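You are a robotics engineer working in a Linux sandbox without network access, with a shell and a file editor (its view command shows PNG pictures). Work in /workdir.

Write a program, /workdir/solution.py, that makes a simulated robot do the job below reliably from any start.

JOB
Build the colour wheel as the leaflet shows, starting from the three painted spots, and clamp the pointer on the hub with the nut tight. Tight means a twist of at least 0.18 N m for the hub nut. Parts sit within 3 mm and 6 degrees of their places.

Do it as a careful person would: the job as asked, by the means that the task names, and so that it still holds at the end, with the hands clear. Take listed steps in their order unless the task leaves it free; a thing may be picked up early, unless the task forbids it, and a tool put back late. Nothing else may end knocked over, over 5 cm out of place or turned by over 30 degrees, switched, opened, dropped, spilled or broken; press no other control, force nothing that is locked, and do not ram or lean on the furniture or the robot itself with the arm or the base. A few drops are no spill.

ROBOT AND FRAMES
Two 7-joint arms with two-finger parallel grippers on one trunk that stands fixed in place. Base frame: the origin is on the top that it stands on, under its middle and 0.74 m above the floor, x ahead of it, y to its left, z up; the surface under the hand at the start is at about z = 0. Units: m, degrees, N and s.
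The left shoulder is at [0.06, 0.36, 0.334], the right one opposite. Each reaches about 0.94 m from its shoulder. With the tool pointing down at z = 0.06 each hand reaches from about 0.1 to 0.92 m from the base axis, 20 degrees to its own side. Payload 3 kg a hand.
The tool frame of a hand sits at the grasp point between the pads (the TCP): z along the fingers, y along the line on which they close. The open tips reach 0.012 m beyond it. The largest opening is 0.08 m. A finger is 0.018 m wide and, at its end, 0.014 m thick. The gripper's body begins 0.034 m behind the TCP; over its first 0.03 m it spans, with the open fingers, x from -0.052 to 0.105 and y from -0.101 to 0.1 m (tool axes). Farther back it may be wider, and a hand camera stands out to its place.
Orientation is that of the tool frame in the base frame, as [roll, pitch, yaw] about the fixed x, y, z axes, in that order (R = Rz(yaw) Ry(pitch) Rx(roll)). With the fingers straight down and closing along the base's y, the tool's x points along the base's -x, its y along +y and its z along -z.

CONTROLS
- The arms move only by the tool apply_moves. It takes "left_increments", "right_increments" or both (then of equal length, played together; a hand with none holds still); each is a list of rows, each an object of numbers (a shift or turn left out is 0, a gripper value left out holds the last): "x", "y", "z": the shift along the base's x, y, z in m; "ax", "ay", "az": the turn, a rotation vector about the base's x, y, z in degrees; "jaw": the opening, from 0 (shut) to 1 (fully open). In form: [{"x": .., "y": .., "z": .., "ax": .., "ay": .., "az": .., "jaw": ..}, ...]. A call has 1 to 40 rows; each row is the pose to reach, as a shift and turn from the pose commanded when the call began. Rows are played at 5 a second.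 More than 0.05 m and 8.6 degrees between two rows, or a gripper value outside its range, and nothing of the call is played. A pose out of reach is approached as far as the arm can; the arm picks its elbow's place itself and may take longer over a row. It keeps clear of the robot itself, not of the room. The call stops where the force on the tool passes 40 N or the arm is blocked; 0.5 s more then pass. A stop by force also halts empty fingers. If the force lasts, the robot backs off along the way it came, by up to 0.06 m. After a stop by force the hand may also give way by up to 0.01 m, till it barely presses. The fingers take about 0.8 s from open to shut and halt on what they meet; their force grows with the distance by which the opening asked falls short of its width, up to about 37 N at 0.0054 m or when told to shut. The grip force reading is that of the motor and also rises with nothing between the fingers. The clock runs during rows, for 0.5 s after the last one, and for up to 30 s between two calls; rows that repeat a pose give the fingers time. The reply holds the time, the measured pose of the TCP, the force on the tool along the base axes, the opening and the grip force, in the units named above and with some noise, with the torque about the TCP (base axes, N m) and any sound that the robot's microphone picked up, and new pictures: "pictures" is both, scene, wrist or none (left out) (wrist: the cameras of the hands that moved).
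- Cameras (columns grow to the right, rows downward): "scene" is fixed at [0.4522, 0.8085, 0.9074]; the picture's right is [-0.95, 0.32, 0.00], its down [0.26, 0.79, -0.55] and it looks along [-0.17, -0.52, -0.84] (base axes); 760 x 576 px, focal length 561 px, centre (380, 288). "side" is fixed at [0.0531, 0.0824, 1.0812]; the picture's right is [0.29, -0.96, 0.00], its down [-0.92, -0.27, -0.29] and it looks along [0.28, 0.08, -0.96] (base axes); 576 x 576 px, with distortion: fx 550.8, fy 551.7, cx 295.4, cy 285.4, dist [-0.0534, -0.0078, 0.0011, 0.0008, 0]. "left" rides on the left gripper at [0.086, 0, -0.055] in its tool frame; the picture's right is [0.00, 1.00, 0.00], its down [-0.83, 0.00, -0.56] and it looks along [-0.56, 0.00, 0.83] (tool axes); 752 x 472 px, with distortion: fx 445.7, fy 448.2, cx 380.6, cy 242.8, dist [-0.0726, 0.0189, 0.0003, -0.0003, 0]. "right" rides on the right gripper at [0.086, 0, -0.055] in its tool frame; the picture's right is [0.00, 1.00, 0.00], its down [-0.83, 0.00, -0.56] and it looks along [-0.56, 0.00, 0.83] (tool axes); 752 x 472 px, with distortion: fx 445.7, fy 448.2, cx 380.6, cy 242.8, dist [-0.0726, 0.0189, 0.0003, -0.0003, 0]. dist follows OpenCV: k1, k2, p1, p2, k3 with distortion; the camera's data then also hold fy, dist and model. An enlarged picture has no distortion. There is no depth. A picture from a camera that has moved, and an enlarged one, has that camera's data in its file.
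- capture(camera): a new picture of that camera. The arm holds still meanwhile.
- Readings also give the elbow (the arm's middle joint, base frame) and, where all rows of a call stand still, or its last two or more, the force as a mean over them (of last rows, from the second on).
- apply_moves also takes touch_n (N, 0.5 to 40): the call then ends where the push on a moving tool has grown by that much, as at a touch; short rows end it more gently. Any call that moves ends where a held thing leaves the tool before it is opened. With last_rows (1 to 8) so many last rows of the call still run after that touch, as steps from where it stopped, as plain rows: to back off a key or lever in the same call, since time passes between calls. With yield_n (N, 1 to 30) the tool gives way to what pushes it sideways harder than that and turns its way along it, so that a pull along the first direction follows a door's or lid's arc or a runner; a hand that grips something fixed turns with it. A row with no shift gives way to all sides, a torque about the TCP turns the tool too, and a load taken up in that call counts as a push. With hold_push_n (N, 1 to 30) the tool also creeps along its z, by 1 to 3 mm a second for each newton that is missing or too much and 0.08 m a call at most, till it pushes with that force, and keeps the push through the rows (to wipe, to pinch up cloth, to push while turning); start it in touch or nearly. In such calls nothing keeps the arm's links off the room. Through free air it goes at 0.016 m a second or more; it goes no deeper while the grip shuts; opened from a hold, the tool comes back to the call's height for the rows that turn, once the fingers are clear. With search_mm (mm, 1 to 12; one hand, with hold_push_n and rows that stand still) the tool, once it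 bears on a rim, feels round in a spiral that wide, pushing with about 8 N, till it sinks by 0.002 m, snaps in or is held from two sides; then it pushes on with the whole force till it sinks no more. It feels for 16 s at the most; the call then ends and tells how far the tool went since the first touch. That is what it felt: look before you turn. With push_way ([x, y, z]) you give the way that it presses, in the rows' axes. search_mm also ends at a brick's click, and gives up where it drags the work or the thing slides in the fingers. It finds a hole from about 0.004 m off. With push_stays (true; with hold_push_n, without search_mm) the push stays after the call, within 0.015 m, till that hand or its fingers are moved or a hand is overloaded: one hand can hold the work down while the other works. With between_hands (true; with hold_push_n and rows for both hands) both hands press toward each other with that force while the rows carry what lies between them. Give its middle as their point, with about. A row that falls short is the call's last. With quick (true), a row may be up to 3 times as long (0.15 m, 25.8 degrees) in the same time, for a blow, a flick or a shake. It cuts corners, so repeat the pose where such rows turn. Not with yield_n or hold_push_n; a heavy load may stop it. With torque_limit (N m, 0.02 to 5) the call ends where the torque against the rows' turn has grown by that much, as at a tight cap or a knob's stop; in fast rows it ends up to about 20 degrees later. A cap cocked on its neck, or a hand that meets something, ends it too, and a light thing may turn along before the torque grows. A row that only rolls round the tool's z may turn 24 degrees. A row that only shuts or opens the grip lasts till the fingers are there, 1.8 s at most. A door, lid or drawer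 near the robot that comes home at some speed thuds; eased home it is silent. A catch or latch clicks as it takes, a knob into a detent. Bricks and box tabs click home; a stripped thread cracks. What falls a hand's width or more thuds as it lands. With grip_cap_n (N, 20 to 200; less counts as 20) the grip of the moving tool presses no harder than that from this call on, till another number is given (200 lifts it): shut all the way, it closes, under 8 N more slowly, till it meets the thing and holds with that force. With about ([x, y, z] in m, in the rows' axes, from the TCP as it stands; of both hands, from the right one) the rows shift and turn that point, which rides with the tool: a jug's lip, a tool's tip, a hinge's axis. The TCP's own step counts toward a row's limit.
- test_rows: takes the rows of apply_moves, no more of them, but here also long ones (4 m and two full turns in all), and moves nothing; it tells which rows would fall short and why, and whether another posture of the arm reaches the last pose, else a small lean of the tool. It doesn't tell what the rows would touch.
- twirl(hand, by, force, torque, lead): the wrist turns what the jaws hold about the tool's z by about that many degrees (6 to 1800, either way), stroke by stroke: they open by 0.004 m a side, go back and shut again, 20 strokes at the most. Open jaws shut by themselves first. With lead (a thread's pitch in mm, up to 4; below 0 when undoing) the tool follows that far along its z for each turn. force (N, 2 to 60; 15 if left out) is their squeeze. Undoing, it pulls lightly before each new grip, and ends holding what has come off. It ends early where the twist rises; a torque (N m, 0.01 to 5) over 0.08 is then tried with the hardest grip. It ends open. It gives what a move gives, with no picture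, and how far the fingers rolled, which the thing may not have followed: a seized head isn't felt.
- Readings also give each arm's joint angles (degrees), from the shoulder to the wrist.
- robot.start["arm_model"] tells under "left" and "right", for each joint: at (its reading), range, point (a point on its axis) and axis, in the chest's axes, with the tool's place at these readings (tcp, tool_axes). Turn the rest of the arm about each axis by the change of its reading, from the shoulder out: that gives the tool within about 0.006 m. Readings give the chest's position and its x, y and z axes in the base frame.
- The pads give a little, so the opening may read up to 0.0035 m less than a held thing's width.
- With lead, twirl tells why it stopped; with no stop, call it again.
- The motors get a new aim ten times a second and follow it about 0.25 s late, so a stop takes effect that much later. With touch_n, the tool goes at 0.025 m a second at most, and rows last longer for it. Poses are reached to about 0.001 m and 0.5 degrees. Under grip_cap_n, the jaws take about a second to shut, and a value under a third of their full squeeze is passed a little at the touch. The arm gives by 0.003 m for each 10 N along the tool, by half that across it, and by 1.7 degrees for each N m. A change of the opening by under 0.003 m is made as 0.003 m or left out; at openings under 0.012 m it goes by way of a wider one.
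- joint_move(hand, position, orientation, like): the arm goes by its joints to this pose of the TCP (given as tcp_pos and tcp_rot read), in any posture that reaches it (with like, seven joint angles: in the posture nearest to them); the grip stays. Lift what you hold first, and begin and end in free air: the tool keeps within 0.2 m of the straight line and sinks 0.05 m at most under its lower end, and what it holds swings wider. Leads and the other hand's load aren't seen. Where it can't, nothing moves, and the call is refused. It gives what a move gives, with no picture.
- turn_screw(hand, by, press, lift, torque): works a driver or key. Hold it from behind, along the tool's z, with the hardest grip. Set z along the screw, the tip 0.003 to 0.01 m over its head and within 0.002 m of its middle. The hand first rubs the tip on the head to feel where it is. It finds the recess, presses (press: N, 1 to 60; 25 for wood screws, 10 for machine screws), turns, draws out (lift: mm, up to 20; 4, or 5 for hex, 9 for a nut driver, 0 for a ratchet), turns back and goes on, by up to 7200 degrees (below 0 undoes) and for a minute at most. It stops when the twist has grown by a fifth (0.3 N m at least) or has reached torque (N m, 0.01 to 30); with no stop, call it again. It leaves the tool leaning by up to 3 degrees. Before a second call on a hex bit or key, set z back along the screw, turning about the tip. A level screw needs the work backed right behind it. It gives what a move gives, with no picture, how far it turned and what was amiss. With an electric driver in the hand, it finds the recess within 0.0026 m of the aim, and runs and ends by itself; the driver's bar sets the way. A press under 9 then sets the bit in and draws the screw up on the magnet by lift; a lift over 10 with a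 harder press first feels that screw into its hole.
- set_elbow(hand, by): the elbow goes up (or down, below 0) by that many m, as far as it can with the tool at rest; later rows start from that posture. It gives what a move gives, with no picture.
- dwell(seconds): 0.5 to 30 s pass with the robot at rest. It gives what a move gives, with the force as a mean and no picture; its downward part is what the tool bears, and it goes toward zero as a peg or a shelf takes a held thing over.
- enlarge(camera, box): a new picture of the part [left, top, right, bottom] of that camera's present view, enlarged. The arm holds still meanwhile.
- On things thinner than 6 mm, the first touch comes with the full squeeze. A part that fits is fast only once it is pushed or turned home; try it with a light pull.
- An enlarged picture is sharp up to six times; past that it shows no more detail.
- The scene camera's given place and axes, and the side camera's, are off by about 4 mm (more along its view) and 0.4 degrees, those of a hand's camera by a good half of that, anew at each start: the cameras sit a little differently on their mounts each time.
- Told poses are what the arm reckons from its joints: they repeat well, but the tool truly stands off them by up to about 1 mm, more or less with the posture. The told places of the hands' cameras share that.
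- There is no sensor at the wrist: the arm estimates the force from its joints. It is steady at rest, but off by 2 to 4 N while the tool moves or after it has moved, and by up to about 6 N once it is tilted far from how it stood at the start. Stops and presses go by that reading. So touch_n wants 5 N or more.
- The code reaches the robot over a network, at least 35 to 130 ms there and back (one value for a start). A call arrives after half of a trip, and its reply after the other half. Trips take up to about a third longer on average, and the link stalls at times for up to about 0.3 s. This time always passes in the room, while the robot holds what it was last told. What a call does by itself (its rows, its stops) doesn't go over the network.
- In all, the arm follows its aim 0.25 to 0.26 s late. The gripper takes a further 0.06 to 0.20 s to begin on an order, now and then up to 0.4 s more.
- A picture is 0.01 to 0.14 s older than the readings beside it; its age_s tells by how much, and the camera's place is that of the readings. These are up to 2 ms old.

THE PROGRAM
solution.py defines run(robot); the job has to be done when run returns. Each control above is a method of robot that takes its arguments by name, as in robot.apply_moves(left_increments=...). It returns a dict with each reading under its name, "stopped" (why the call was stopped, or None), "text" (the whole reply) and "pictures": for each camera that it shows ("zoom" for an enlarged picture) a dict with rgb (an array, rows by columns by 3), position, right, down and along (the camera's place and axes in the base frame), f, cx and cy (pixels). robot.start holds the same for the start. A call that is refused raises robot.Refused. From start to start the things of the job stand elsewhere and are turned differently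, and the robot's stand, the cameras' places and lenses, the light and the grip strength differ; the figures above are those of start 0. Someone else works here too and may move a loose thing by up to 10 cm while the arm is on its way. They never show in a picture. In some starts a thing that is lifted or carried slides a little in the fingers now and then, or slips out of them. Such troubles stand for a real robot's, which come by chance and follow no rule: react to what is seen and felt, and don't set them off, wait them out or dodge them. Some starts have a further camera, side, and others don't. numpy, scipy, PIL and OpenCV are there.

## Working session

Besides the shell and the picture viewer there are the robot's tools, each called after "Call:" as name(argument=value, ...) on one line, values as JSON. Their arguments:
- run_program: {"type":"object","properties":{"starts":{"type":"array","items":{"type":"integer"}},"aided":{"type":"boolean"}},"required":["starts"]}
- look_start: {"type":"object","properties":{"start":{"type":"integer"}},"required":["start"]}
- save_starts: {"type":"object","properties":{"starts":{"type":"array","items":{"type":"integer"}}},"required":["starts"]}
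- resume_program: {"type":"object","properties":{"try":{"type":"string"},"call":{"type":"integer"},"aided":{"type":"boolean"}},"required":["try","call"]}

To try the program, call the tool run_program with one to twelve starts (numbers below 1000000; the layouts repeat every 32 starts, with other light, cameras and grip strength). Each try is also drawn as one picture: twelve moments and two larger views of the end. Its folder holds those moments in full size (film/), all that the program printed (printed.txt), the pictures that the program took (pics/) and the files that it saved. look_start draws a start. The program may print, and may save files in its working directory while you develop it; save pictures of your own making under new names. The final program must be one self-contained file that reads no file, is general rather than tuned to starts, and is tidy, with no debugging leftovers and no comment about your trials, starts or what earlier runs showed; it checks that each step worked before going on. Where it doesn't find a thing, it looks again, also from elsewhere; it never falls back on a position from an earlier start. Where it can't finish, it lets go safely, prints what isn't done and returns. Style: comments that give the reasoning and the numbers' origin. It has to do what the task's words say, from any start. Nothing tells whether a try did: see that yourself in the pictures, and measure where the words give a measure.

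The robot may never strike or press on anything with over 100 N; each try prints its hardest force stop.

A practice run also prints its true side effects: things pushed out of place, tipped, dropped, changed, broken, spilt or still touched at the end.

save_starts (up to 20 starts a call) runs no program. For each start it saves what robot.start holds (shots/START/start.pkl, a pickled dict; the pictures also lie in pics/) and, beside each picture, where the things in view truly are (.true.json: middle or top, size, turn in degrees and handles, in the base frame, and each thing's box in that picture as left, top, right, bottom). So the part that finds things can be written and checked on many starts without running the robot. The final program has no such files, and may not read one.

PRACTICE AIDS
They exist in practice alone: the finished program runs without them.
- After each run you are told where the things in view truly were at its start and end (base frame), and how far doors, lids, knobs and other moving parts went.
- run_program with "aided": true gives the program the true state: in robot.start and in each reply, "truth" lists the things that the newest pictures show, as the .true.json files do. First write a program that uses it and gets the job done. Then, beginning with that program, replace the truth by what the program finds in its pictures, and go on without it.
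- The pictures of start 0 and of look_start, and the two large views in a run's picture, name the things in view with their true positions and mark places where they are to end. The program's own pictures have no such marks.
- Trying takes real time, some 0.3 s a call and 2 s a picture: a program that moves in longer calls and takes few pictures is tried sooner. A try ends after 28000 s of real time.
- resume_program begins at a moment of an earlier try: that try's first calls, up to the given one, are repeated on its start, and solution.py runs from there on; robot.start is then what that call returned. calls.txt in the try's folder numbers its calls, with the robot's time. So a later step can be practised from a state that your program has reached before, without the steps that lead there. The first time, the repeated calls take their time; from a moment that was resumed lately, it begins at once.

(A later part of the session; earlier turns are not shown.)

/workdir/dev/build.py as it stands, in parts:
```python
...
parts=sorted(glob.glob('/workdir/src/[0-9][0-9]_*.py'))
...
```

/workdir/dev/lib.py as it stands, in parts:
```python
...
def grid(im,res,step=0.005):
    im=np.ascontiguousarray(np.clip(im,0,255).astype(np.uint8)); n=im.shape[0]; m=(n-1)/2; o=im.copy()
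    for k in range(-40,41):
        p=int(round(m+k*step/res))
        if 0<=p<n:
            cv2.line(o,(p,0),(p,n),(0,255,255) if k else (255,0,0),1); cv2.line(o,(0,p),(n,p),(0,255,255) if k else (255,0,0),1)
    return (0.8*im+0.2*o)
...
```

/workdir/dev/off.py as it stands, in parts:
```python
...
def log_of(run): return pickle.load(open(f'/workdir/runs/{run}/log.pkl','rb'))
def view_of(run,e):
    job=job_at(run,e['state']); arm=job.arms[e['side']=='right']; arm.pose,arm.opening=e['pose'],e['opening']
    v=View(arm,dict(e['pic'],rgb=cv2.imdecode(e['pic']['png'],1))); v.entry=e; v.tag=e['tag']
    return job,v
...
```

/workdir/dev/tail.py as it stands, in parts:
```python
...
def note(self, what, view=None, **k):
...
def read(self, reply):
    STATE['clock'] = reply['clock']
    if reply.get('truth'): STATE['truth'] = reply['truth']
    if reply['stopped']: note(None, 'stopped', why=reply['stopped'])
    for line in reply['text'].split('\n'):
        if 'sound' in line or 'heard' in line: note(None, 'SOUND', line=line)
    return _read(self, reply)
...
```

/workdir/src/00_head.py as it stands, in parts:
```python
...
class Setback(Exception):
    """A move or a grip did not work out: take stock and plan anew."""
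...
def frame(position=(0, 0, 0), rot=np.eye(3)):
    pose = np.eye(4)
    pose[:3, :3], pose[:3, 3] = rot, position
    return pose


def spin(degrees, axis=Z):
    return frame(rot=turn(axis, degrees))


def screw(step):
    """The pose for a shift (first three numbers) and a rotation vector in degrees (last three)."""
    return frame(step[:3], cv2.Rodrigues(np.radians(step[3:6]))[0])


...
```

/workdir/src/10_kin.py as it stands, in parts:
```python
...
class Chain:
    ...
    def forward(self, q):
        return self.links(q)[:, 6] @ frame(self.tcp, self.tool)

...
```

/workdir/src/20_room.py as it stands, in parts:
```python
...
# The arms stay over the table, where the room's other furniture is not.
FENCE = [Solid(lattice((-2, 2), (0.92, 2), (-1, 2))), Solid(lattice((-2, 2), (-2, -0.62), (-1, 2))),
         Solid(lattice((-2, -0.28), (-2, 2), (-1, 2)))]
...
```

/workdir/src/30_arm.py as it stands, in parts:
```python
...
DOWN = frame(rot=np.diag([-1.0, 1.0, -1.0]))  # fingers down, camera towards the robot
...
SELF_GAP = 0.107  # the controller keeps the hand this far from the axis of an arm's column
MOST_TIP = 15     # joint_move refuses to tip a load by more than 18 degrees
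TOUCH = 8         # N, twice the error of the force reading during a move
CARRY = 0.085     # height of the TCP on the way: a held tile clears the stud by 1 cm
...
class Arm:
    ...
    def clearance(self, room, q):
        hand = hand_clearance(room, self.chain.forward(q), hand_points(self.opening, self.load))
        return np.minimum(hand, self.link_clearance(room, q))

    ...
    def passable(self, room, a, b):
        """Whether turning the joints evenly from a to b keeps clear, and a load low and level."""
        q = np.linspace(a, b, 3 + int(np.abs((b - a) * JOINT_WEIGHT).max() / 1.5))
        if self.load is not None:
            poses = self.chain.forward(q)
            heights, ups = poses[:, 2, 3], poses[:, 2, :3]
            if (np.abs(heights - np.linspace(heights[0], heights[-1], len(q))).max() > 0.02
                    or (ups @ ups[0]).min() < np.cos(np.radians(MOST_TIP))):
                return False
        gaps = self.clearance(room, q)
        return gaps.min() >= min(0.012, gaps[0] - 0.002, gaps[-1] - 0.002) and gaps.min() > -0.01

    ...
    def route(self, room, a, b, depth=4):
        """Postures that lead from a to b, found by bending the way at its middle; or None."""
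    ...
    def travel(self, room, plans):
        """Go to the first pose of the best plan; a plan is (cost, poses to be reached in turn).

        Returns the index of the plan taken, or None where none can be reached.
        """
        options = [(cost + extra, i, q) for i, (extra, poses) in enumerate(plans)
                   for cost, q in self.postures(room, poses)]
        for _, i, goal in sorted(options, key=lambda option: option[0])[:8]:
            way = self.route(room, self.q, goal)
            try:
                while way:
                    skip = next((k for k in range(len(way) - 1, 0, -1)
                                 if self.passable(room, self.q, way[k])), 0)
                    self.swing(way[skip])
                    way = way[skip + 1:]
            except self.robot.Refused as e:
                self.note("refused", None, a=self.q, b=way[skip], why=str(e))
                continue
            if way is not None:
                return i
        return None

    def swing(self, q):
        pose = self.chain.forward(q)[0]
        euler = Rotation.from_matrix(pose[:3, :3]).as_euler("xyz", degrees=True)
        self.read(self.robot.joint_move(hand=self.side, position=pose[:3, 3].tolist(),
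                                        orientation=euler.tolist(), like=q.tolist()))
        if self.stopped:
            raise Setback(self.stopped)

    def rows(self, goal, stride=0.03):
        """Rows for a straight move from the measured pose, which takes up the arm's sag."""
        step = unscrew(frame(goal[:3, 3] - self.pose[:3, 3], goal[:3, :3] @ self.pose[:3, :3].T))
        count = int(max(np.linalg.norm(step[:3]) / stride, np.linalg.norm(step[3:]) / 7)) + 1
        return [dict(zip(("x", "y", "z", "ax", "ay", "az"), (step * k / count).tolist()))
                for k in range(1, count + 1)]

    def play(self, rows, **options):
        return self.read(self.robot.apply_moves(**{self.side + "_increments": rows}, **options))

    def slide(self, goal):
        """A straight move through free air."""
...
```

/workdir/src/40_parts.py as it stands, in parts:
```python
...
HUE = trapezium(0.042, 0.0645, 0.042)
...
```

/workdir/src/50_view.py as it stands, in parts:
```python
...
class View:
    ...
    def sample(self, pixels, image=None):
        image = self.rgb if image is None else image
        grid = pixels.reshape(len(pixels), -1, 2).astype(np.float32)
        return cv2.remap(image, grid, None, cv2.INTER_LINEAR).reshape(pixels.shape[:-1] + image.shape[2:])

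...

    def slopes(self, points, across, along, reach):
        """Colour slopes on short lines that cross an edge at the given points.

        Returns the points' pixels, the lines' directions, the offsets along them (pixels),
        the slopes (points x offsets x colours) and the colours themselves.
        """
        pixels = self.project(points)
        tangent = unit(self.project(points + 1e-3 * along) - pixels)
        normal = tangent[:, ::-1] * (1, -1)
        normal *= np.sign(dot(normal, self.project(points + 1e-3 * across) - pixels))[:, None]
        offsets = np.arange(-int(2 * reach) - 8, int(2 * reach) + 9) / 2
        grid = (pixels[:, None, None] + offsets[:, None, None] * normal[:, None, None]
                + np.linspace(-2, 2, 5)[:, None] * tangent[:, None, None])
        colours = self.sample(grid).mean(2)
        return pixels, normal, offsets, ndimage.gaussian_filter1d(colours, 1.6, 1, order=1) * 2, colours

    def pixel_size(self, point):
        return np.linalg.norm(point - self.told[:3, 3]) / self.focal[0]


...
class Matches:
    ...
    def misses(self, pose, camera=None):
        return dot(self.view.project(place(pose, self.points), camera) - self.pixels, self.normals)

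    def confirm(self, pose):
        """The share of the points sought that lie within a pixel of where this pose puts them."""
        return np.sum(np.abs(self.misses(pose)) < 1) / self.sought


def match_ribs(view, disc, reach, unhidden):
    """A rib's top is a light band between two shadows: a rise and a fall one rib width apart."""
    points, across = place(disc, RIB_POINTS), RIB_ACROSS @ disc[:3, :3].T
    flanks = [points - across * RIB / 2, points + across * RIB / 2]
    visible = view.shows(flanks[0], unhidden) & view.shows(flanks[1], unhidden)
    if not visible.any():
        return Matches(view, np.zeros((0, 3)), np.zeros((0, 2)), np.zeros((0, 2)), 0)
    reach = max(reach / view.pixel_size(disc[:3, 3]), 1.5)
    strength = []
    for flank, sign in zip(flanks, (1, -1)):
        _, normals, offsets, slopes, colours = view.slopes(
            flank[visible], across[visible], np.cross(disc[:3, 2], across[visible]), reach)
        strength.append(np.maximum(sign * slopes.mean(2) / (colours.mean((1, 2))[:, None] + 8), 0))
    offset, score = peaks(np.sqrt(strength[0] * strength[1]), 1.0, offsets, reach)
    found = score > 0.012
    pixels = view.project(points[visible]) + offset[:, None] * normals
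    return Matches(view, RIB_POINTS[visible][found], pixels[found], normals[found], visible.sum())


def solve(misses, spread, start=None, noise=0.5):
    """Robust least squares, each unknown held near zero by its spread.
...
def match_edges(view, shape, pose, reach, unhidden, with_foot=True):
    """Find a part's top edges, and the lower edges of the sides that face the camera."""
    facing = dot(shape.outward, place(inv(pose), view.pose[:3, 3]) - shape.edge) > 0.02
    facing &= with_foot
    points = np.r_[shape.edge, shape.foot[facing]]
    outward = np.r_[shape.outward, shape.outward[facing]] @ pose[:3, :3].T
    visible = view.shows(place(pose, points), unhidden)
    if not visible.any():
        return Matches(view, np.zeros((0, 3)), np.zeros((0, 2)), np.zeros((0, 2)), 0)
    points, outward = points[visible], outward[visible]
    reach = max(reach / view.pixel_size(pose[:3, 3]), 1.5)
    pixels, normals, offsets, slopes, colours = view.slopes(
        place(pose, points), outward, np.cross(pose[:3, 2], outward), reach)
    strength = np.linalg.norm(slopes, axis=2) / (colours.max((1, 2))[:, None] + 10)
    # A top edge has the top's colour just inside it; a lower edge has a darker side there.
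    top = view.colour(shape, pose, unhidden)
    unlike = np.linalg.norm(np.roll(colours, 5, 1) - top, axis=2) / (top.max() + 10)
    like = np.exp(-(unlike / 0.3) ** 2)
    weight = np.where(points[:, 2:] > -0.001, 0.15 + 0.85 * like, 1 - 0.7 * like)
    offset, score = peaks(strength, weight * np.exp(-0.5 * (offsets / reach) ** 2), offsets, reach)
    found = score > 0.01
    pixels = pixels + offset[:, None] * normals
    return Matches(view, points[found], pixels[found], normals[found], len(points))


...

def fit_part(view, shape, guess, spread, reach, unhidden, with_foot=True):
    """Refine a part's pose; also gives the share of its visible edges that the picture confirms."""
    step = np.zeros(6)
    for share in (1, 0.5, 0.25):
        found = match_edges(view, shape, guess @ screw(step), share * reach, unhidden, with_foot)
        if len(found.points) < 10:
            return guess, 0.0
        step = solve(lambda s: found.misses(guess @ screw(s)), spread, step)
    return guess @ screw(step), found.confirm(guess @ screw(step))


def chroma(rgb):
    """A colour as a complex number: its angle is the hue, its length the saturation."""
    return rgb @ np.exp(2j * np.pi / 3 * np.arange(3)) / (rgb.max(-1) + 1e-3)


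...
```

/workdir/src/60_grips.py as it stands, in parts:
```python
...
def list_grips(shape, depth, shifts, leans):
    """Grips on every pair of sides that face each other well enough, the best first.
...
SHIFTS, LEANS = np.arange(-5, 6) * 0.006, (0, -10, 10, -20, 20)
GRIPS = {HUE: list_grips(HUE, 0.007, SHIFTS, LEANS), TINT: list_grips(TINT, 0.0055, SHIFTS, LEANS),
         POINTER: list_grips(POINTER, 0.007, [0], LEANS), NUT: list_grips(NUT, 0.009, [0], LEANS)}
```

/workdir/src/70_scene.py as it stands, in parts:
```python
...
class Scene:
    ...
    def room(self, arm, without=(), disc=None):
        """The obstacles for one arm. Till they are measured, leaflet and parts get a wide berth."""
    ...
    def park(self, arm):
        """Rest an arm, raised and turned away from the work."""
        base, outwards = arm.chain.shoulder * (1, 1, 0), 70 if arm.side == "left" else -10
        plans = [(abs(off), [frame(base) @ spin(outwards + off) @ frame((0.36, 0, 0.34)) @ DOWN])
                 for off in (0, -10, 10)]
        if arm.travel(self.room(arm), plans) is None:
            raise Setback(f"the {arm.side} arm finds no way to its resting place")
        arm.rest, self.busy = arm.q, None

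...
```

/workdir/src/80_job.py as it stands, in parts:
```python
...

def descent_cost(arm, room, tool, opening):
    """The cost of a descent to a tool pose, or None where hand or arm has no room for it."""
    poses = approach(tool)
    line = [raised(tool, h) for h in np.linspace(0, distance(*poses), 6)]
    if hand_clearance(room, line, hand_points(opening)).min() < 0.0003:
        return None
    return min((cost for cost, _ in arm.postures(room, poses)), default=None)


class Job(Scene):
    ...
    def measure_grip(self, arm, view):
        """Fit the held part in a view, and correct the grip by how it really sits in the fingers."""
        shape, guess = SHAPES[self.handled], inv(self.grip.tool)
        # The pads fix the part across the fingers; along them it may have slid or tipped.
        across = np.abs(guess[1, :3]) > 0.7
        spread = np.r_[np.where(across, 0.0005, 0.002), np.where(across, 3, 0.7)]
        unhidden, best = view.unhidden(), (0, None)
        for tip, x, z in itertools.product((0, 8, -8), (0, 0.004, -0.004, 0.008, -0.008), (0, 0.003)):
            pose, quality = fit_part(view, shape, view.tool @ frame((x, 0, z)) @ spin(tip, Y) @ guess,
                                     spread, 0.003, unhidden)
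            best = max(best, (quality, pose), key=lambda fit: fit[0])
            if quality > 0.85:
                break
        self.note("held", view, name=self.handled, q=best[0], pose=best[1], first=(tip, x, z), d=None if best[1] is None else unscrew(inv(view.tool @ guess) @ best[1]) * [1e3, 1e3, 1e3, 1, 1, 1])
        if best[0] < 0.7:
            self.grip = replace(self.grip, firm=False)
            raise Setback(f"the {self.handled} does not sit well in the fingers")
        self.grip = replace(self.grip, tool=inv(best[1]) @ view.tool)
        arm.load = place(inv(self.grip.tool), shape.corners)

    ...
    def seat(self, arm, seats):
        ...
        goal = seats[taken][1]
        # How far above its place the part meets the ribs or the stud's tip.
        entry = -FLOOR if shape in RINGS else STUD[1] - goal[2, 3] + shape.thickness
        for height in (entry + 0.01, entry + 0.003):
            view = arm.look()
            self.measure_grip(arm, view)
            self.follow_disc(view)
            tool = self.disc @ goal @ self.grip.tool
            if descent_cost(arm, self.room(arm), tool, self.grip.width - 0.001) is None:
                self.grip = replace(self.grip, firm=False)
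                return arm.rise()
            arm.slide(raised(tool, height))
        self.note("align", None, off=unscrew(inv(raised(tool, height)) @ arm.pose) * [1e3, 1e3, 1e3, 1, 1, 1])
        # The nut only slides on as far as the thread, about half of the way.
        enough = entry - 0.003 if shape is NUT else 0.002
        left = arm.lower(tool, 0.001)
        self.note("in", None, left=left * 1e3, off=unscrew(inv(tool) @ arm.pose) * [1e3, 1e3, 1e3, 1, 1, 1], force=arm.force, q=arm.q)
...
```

Call:
resume_program(try="019_start10", call=74)

```text
start 10: the program ran to its end; ended at 206 s after 34 calls; force stops 0; side effects: wheel blue is still touched; picture: runs/022_start10/film.png
truly, at the start (base frame, m): colour wheel disc middle [0.355, 0.2, 0.028], turned -90.0 degrees; primrose tint tile middle [0.332, -0.236, 0.011], turned -103.0 degrees; peach tint tile middle [0.517, -0.141, 0.011], turned -78.0 degrees; rose tint tile middle [0.395, 0.497, 0.011], turned -90.0 degrees; lilac tint tile middle [0.224, -0.106, 0.011], turned 32.0 degrees; sky tint tile middle [0.475, -0.015, 0.011], turned 144.0 degrees; mint tint tile middle [0.315, 0.405, 0.011], turned -90.0 degrees; yellow hue tile middle [0.235, 0.405, 0.011], turned -90.0 degrees; yellow orange hue tile middle [0.315, 0.497, 0.011], turned -90.0 degrees; orange hue tile middle [0.365, -0.093, 0.011], turned 176.0 degrees; red orange hue tile middle [0.315, 0.589, 0.011], turned -90.0 degrees; red hue tile middle [0.328, -0.016, 0.011], turned -8.0 degrees; red violet hue tile middle [0.395, 0.405, 0.011], turned -90.0 degrees; violet hue tile middle [0.452, -0.221, 0.011], turned -157.0 degrees; blue violet hue tile middle [0.235, 0.497, 0.011], turned -90.0 degrees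; blue hue tile middle [0.185, -0.249, 0.01], turned -165.0 degrees
truly, at the end (base frame, m): colour wheel disc middle [0.355, 0.2, 0.028], turned -90.0 degrees; primrose tint tile middle [0.332, -0.236, 0.011], turned -103.0 degrees; peach tint tile middle [0.517, -0.141, 0.011], turned -78.0 degrees; rose tint tile middle [0.395, 0.497, 0.011], turned -90.0 degrees; lilac tint tile middle [0.224, -0.106, 0.011], turned 32.0 degrees; sky tint tile middle [0.475, -0.015, 0.011], turned 144.0 degrees; mint tint tile middle [0.315, 0.405, 0.011], turned -90.0 degrees; yellow hue tile middle [0.235, 0.405, 0.011], turned -90.0 degrees; yellow orange hue tile middle [0.315, 0.497, 0.011], turned -90.0 degrees; orange hue tile middle [0.365, -0.093, 0.011], turned 176.0 degrees; red orange hue tile middle [0.315, 0.589, 0.011], turned -90.0 degrees; red hue tile middle [0.301, 0.108, 0.02], turned 150.0 degrees; red violet hue tile middle [0.395, 0.405, 0.011], turned -90.0 degrees; violet hue tile middle [0.452, -0.221, 0.011], turned -157.0 degrees; blue violet hue tile middle [0.235, 0.497, 0.011], turned -90.0 degrees; blue hue tile middle [0.519, -0.194, 0.305], turned 21.0 degrees
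out [(0.3, -109, -10), (0.5, -58, 1), (1, -8, 12)] (309.4,-85.0,86.5 h-79.1 s2.3)
in [(0.5, -76, -4), (0.7, -128, -14), (1, -150, -19)] (185.7,-249.6,85.0 h15.4 s10.5)
out [(0.7, -46, 10), (1, -1, 23)] (324.2,2.6,87.0 h135.2 s9.7)
up [(1, -1, 45)] (566.9,-175.7,315.2 h-160.3 s10.0)
140 start [(1, -3, 0)] (617.4,-157.2,358.9 h-159.9 s45.1)
140 flip - [(0.7, -97, 0), (1, -139, 0)] (494.8,-141.9,248.4 h-29.7 s44.8)
140 back [(0.7, -40, 0), (1, 1, 0)] (617.2,-157.3,358.8 h-159.8 s45.2)
160 start [(1, 0, 0)] (510.6,-195.7,316.2 h-160.4 s40.1)
160 flip - [(0.7, -97, -1), (1, -138, 0)] (380.3,-183.5,216.6 h-27.5 s40.0)
160 back [(0.3, -98, 0), (1, -2, 0)] (511.3,-196.2,315.9 h-159.6 s40.2)
real 53 cpu 1 pictures 0 seated 1
```

```bash
cd /workdir && cat > dev/ed.py <<'E'
def sub(p, a, b):
    p = '/workdir/' + p
    s = open(p).read(); assert s.count(a) == 1, (p, a, s.count(a)); open(p, 'w').write(s.replace(a, b))
def between(p, a, b, new):
    p = '/workdir/' + p
    s = open(p).read(); i = s.index(a); j = s.index(b, i) if b else len(s); open(p, 'w').write(s[:i] + new + s[j:])
E
python3 - <<'E'
exec(open('dev/ed.py').read())
p='src/30_arm.py'
sub(p,"MOST_TIP = 15     # joint_move refuses to tip a load by more than 18 degrees\n","")
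between(p,"            heights, ups = poses","        gaps = self.clearance(room, q)",'''            for track, allowed in ((poses[:, 2, 3], 0.02), (poses[:, 2, 2], 0.1)):
                if np.abs(track - np.linspace(track[0], track[-1], len(q))).max() > allowed:
                    return False
''')
between(p,"            way = self.route(room, self.q, goal)","    def rows(",'''            way = self.route(room, self.q, goal)
            while way:
                skip = next((k for k in range(len(way) - 1, 0, -1)
                             if self.passable(room, self.q, way[k])), 0)
                way = way[skip + 1:] if self.swing(way[skip]) else None
            if way is not None:
                return i
        return None

    def swing(self, goal):
        """Turn the joints evenly to a posture. With a load, a long move may only be taken in parts."""
        for _ in range(5):
            share = next((share for share in (1, 0.7, 0.5, 0.3, 0.15)
                          if self.joint_move(self.q + share * (goal - self.q))), None)
            if share in (1, None):
                break
            self.note("split", None, share=share, q=self.q, goal=goal)
        if share != 1: self.note("refused", None, a=self.q, b=goal)
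        return share == 1

    def joint_move(self, q):
        pose = self.chain.forward(q)[0]
        euler = Rotation.from_matrix(pose[:3, :3]).as_euler("xyz", degrees=True)
        try:
            self.read(self.robot.joint_move(hand=self.side, position=pose[:3, 3].tolist(),
                                            orientation=euler.tolist(), like=q.tolist()))
        except self.robot.Refused:
            return False
        if self.stopped:
            raise Setback(self.stopped)
        return True

''')
sub('src/20_room.py',"(-2, -0.62)","(-2, -0.8)")
between('src/70_scene.py',"        base, outwards =","        if arm.travel(self.room(arm), plans) is None:",'''        base = arm.chain.shoulder * (1, 1, 0)
        plans = [(2 * (70 - away), [frame(base) @ spin(away * np.sign(base[1])) @ frame((0.36, 0, 0.34)) @ DOWN])
                 for away in (70, 55, 40)]
''')
p='src/50_view.py'
sub(p,'''        Returns the points' pixels, the lines' directions, the offsets along them (pixels),
        the slopes (points x offsets x colours) and the colours themselves.''','''        Returns the points' pixels, the lines' directions, the offsets along them (pixels),
        the slopes (points x offsets x colours; zero where hidden) and the colours themselves.''')
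sub(p,"def slopes(self, points, across, along, reach):","def slopes(self, points, across, along, reach, unhidden):")
sub(p,'''        return pixels, normal, offsets, ndimage.gaussian_filter1d(colours, 1.6, 1, order=1) * 2, colours
''','''        slopes = ndimage.gaussian_filter1d(colours, 1.6, 1, order=1) * 2
        return pixels, normal, offsets, slopes * self.sample(grid[:, :, 2], unhidden)[..., None], colours
''')
sub(p,"np.cross(disc[:3, 2], across[visible]), reach)","np.cross(disc[:3, 2], across[visible]), reach, unhidden)")
sub(p,"np.cross(pose[:3, 2], outward), reach)","np.cross(pose[:3, 2], outward), reach, unhidden)")
between(p,"    def confirm(self, pose):","def match_ribs",'''

''')
between(p,"def fit_part(","def chroma(",'''def fit_part(view, shape, guess, spread, reach, unhidden, with_foot=True):
    """Refine a part's pose; also gives the share of its visible edges that the picture confirms."""
    # From close by, it is the rounding of the edges that limits the fit, not the pixels.
    step, noise = np.zeros(6), max(0.5, 0.00025 / view.pixel_size(guess[:3, 3]))
    for share in (1, 0.5, 0.25):
        found = match_edges(view, shape, guess @ screw(step), share * reach, unhidden, with_foot)
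        if len(found.points) < 10:
            return guess, 0.0
        step = solve(lambda s: found.misses(guess @ screw(s)), spread, step, noise)
    pose = guess @ screw(step)
    return pose, np.sum(np.abs(found.misses(pose)) < 2 * noise) / found.sought


''')
s=open(p).read().replace("self.normals)\n\n\n\ndef match_ribs","self.normals)\n\n\ndef match_ribs"); open(p,'w').write(s)
sub('src/60_grips.py','list_grips(HUE, 0.007,','list_grips(HUE, 0.0065,')
p='src/80_job.py'
sub(p,"def descent_cost(arm, room, tool, opening):","def descent_cost(arm, room, tool, opening, margin=0.0003):")
sub(p,".min() < 0.0003:",".min() < margin:")
sub(p,"tool, self.grip.width - 0.001) is None:","tool, self.grip.width, -0.001) is None:")
between(p,"        across = np.abs(guess[1, :3])","        self.note(\"held\"",'''        across = np.abs(guess[1, :3]) > 0.7
        unhidden, best = view.unhidden(), (0, None)
        for k, (tip, x, z) in enumerate([(0, 0, 0), *itertools.product(
                (0, 8, -8), (0, 0.004, -0.004, 0.008, -0.008), (0, 0.003))]):
            free = 5 if k else 1  # at first it is taken to sit nearly as it was gripped
            spread = np.r_[np.where(across, 0.0005, 0.0004 * free), np.where(across, 0.6 * free, 0.3)]
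            pose, quality = fit_part(view, shape, view.tool @ frame((x, 0, z)) @ spin(tip, Y) @ guess,
                                     spread, 0.003, unhidden)
            best = max(best, (quality, pose), key=lambda fit: fit[0])
            if quality > 0.9:
                break
''')
sub(p,"first=(tip, x, z)","first=k")
E
cat > dev/t2.py <<'E'
exec(open('dev/off.py').read())
VERBOSE=True
for run in sys.argv[1:]:
  for e in log_of(run):
    for what,k in e.get('notes',[]):
        if what=='held':
            job,v=view_of(run,e); job.measure_grip(v.arm,v)
E
python3 dev/t2.py 019_start10; python3 dev/build.py dev/tail.py
```

```text
    held name=red q=0.98 pose=(301.6,109.4,80.1 h-119.8 s0.9) first=0 d=[-1.14 0.04 0.42 0.79 0.04 0.29]
    held name=red q=0.98 pose=(301.4,109.3,79.4 h-119.7 s0.3) first=0 d=[-0.84 -0.06 -0.57 0.14 -0.11 0.07]
    held name=red q=1.00 pose=(301.9,107.7,41.7 h-120.1 s0.1) first=0 d=[-0.08 -0.35 0.10 -0.08 0.02 0.02]
1598 lines
```

Call:
run_program(starts=[10], aided=true)

```text
start 10: the program ran to its end; ended at 913 s after 561 calls; force stops 0; side effects: none; picture: runs/023_start10/film.png
truly, at the start (base frame, m): colour wheel disc middle [0.355, 0.2, 0.028], turned -90.0 degrees; primrose tint tile middle [0.332, -0.236, 0.011], turned -103.0 degrees; peach tint tile middle [0.517, -0.141, 0.011], turned -78.0 degrees; rose tint tile middle [0.395, 0.497, 0.011], turned -90.0 degrees; lilac tint tile middle [0.224, -0.106, 0.011], turned 32.0 degrees; sky tint tile middle [0.475, -0.015, 0.011], turned 144.0 degrees; mint tint tile middle [0.315, 0.405, 0.011], turned -90.0 degrees; yellow hue tile middle [0.235, 0.405, 0.011], turned -90.0 degrees; yellow orange hue tile middle [0.315, 0.497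, 0.011], turned -90.0 degrees; orange hue tile middle [0.365, -0.093, 0.011], turned 176.0 degrees; red orange hue tile middle [0.315, 0.589, 0.011], turned -90.0 degrees; red hue tile middle [0.328, -0.016, 0.011], turned -8.0 degrees; red violet hue tile middle [0.395, 0.405, 0.011], turned -90.0 degrees; violet hue tile middle [0.452, -0.221, 0.011], turned -157.0 degrees; blue violet hue tile middle [0.235, 0.497, 0.011], turned -90.0 degrees; blue hue tile middle [0.185, -0.249, 0.01], turned -165.0 degrees
truly, at the end (base frame, m): colour wheel disc middle [0.349, 0.197, 0.028], turned -109.0 degrees; primrose tint tile middle [0.391, 0.183, 0.02], turned -109.0 degrees; peach tint tile middle [0.358, 0.154, 0.02], turned -169.0 degrees; rose tint tile middle [0.316, 0.168, 0.02], turned 130.0 degrees; lilac tint tile middle [0.308, 0.212, 0.02], turned 70.0 degrees; sky tint tile middle [0.342, 0.241, 0.02], turned 11.0 degrees; mint tint tile middle [0.383, 0.226, 0.02], turned -49.0 degrees; yellow hue tile middle [0.45, 0.162, 0.02], turned -109.0 degrees; yellow orange hue tile middle [0.419, 0.116, 0.02], turned -139.0 degrees; orange hue tile middle [0.369, 0.092, 0.02], turned -169.0 degrees; red orange hue tile middle [0.314, 0.097, 0.02], turned 161.0 degrees; red hue tile middle [0.269, 0.128, 0.02], turned 131.0 degrees; red violet hue tile middle [0.245, 0.178, 0.02], turned 101.0 degrees; violet hue tile middle [0.249, 0.233, 0.02], turned 71.0 degrees; blue violet hue tile middle [0.28, 0.279, 0.02], turned 41.0 degrees; blue hue tile middle [0.33, 0.303, 0.02], turned 11.0 degrees
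Traceback (most recent call last):
  File "solution.py", line 1508, in go_on
    while self.attempt(self.work_on, STEPS[:count]):
          ~~~~~~~~~~~~^^^^^^^^^^^^^^^^^^^^^^^^^^^^^
  File "solution.py", line 1487, in attempt
    raise Stuck(self.trouble)
<run_path>.Stuck: no hand gets at the blue
real 1038 cpu 168 pictures 149 seated 12
```

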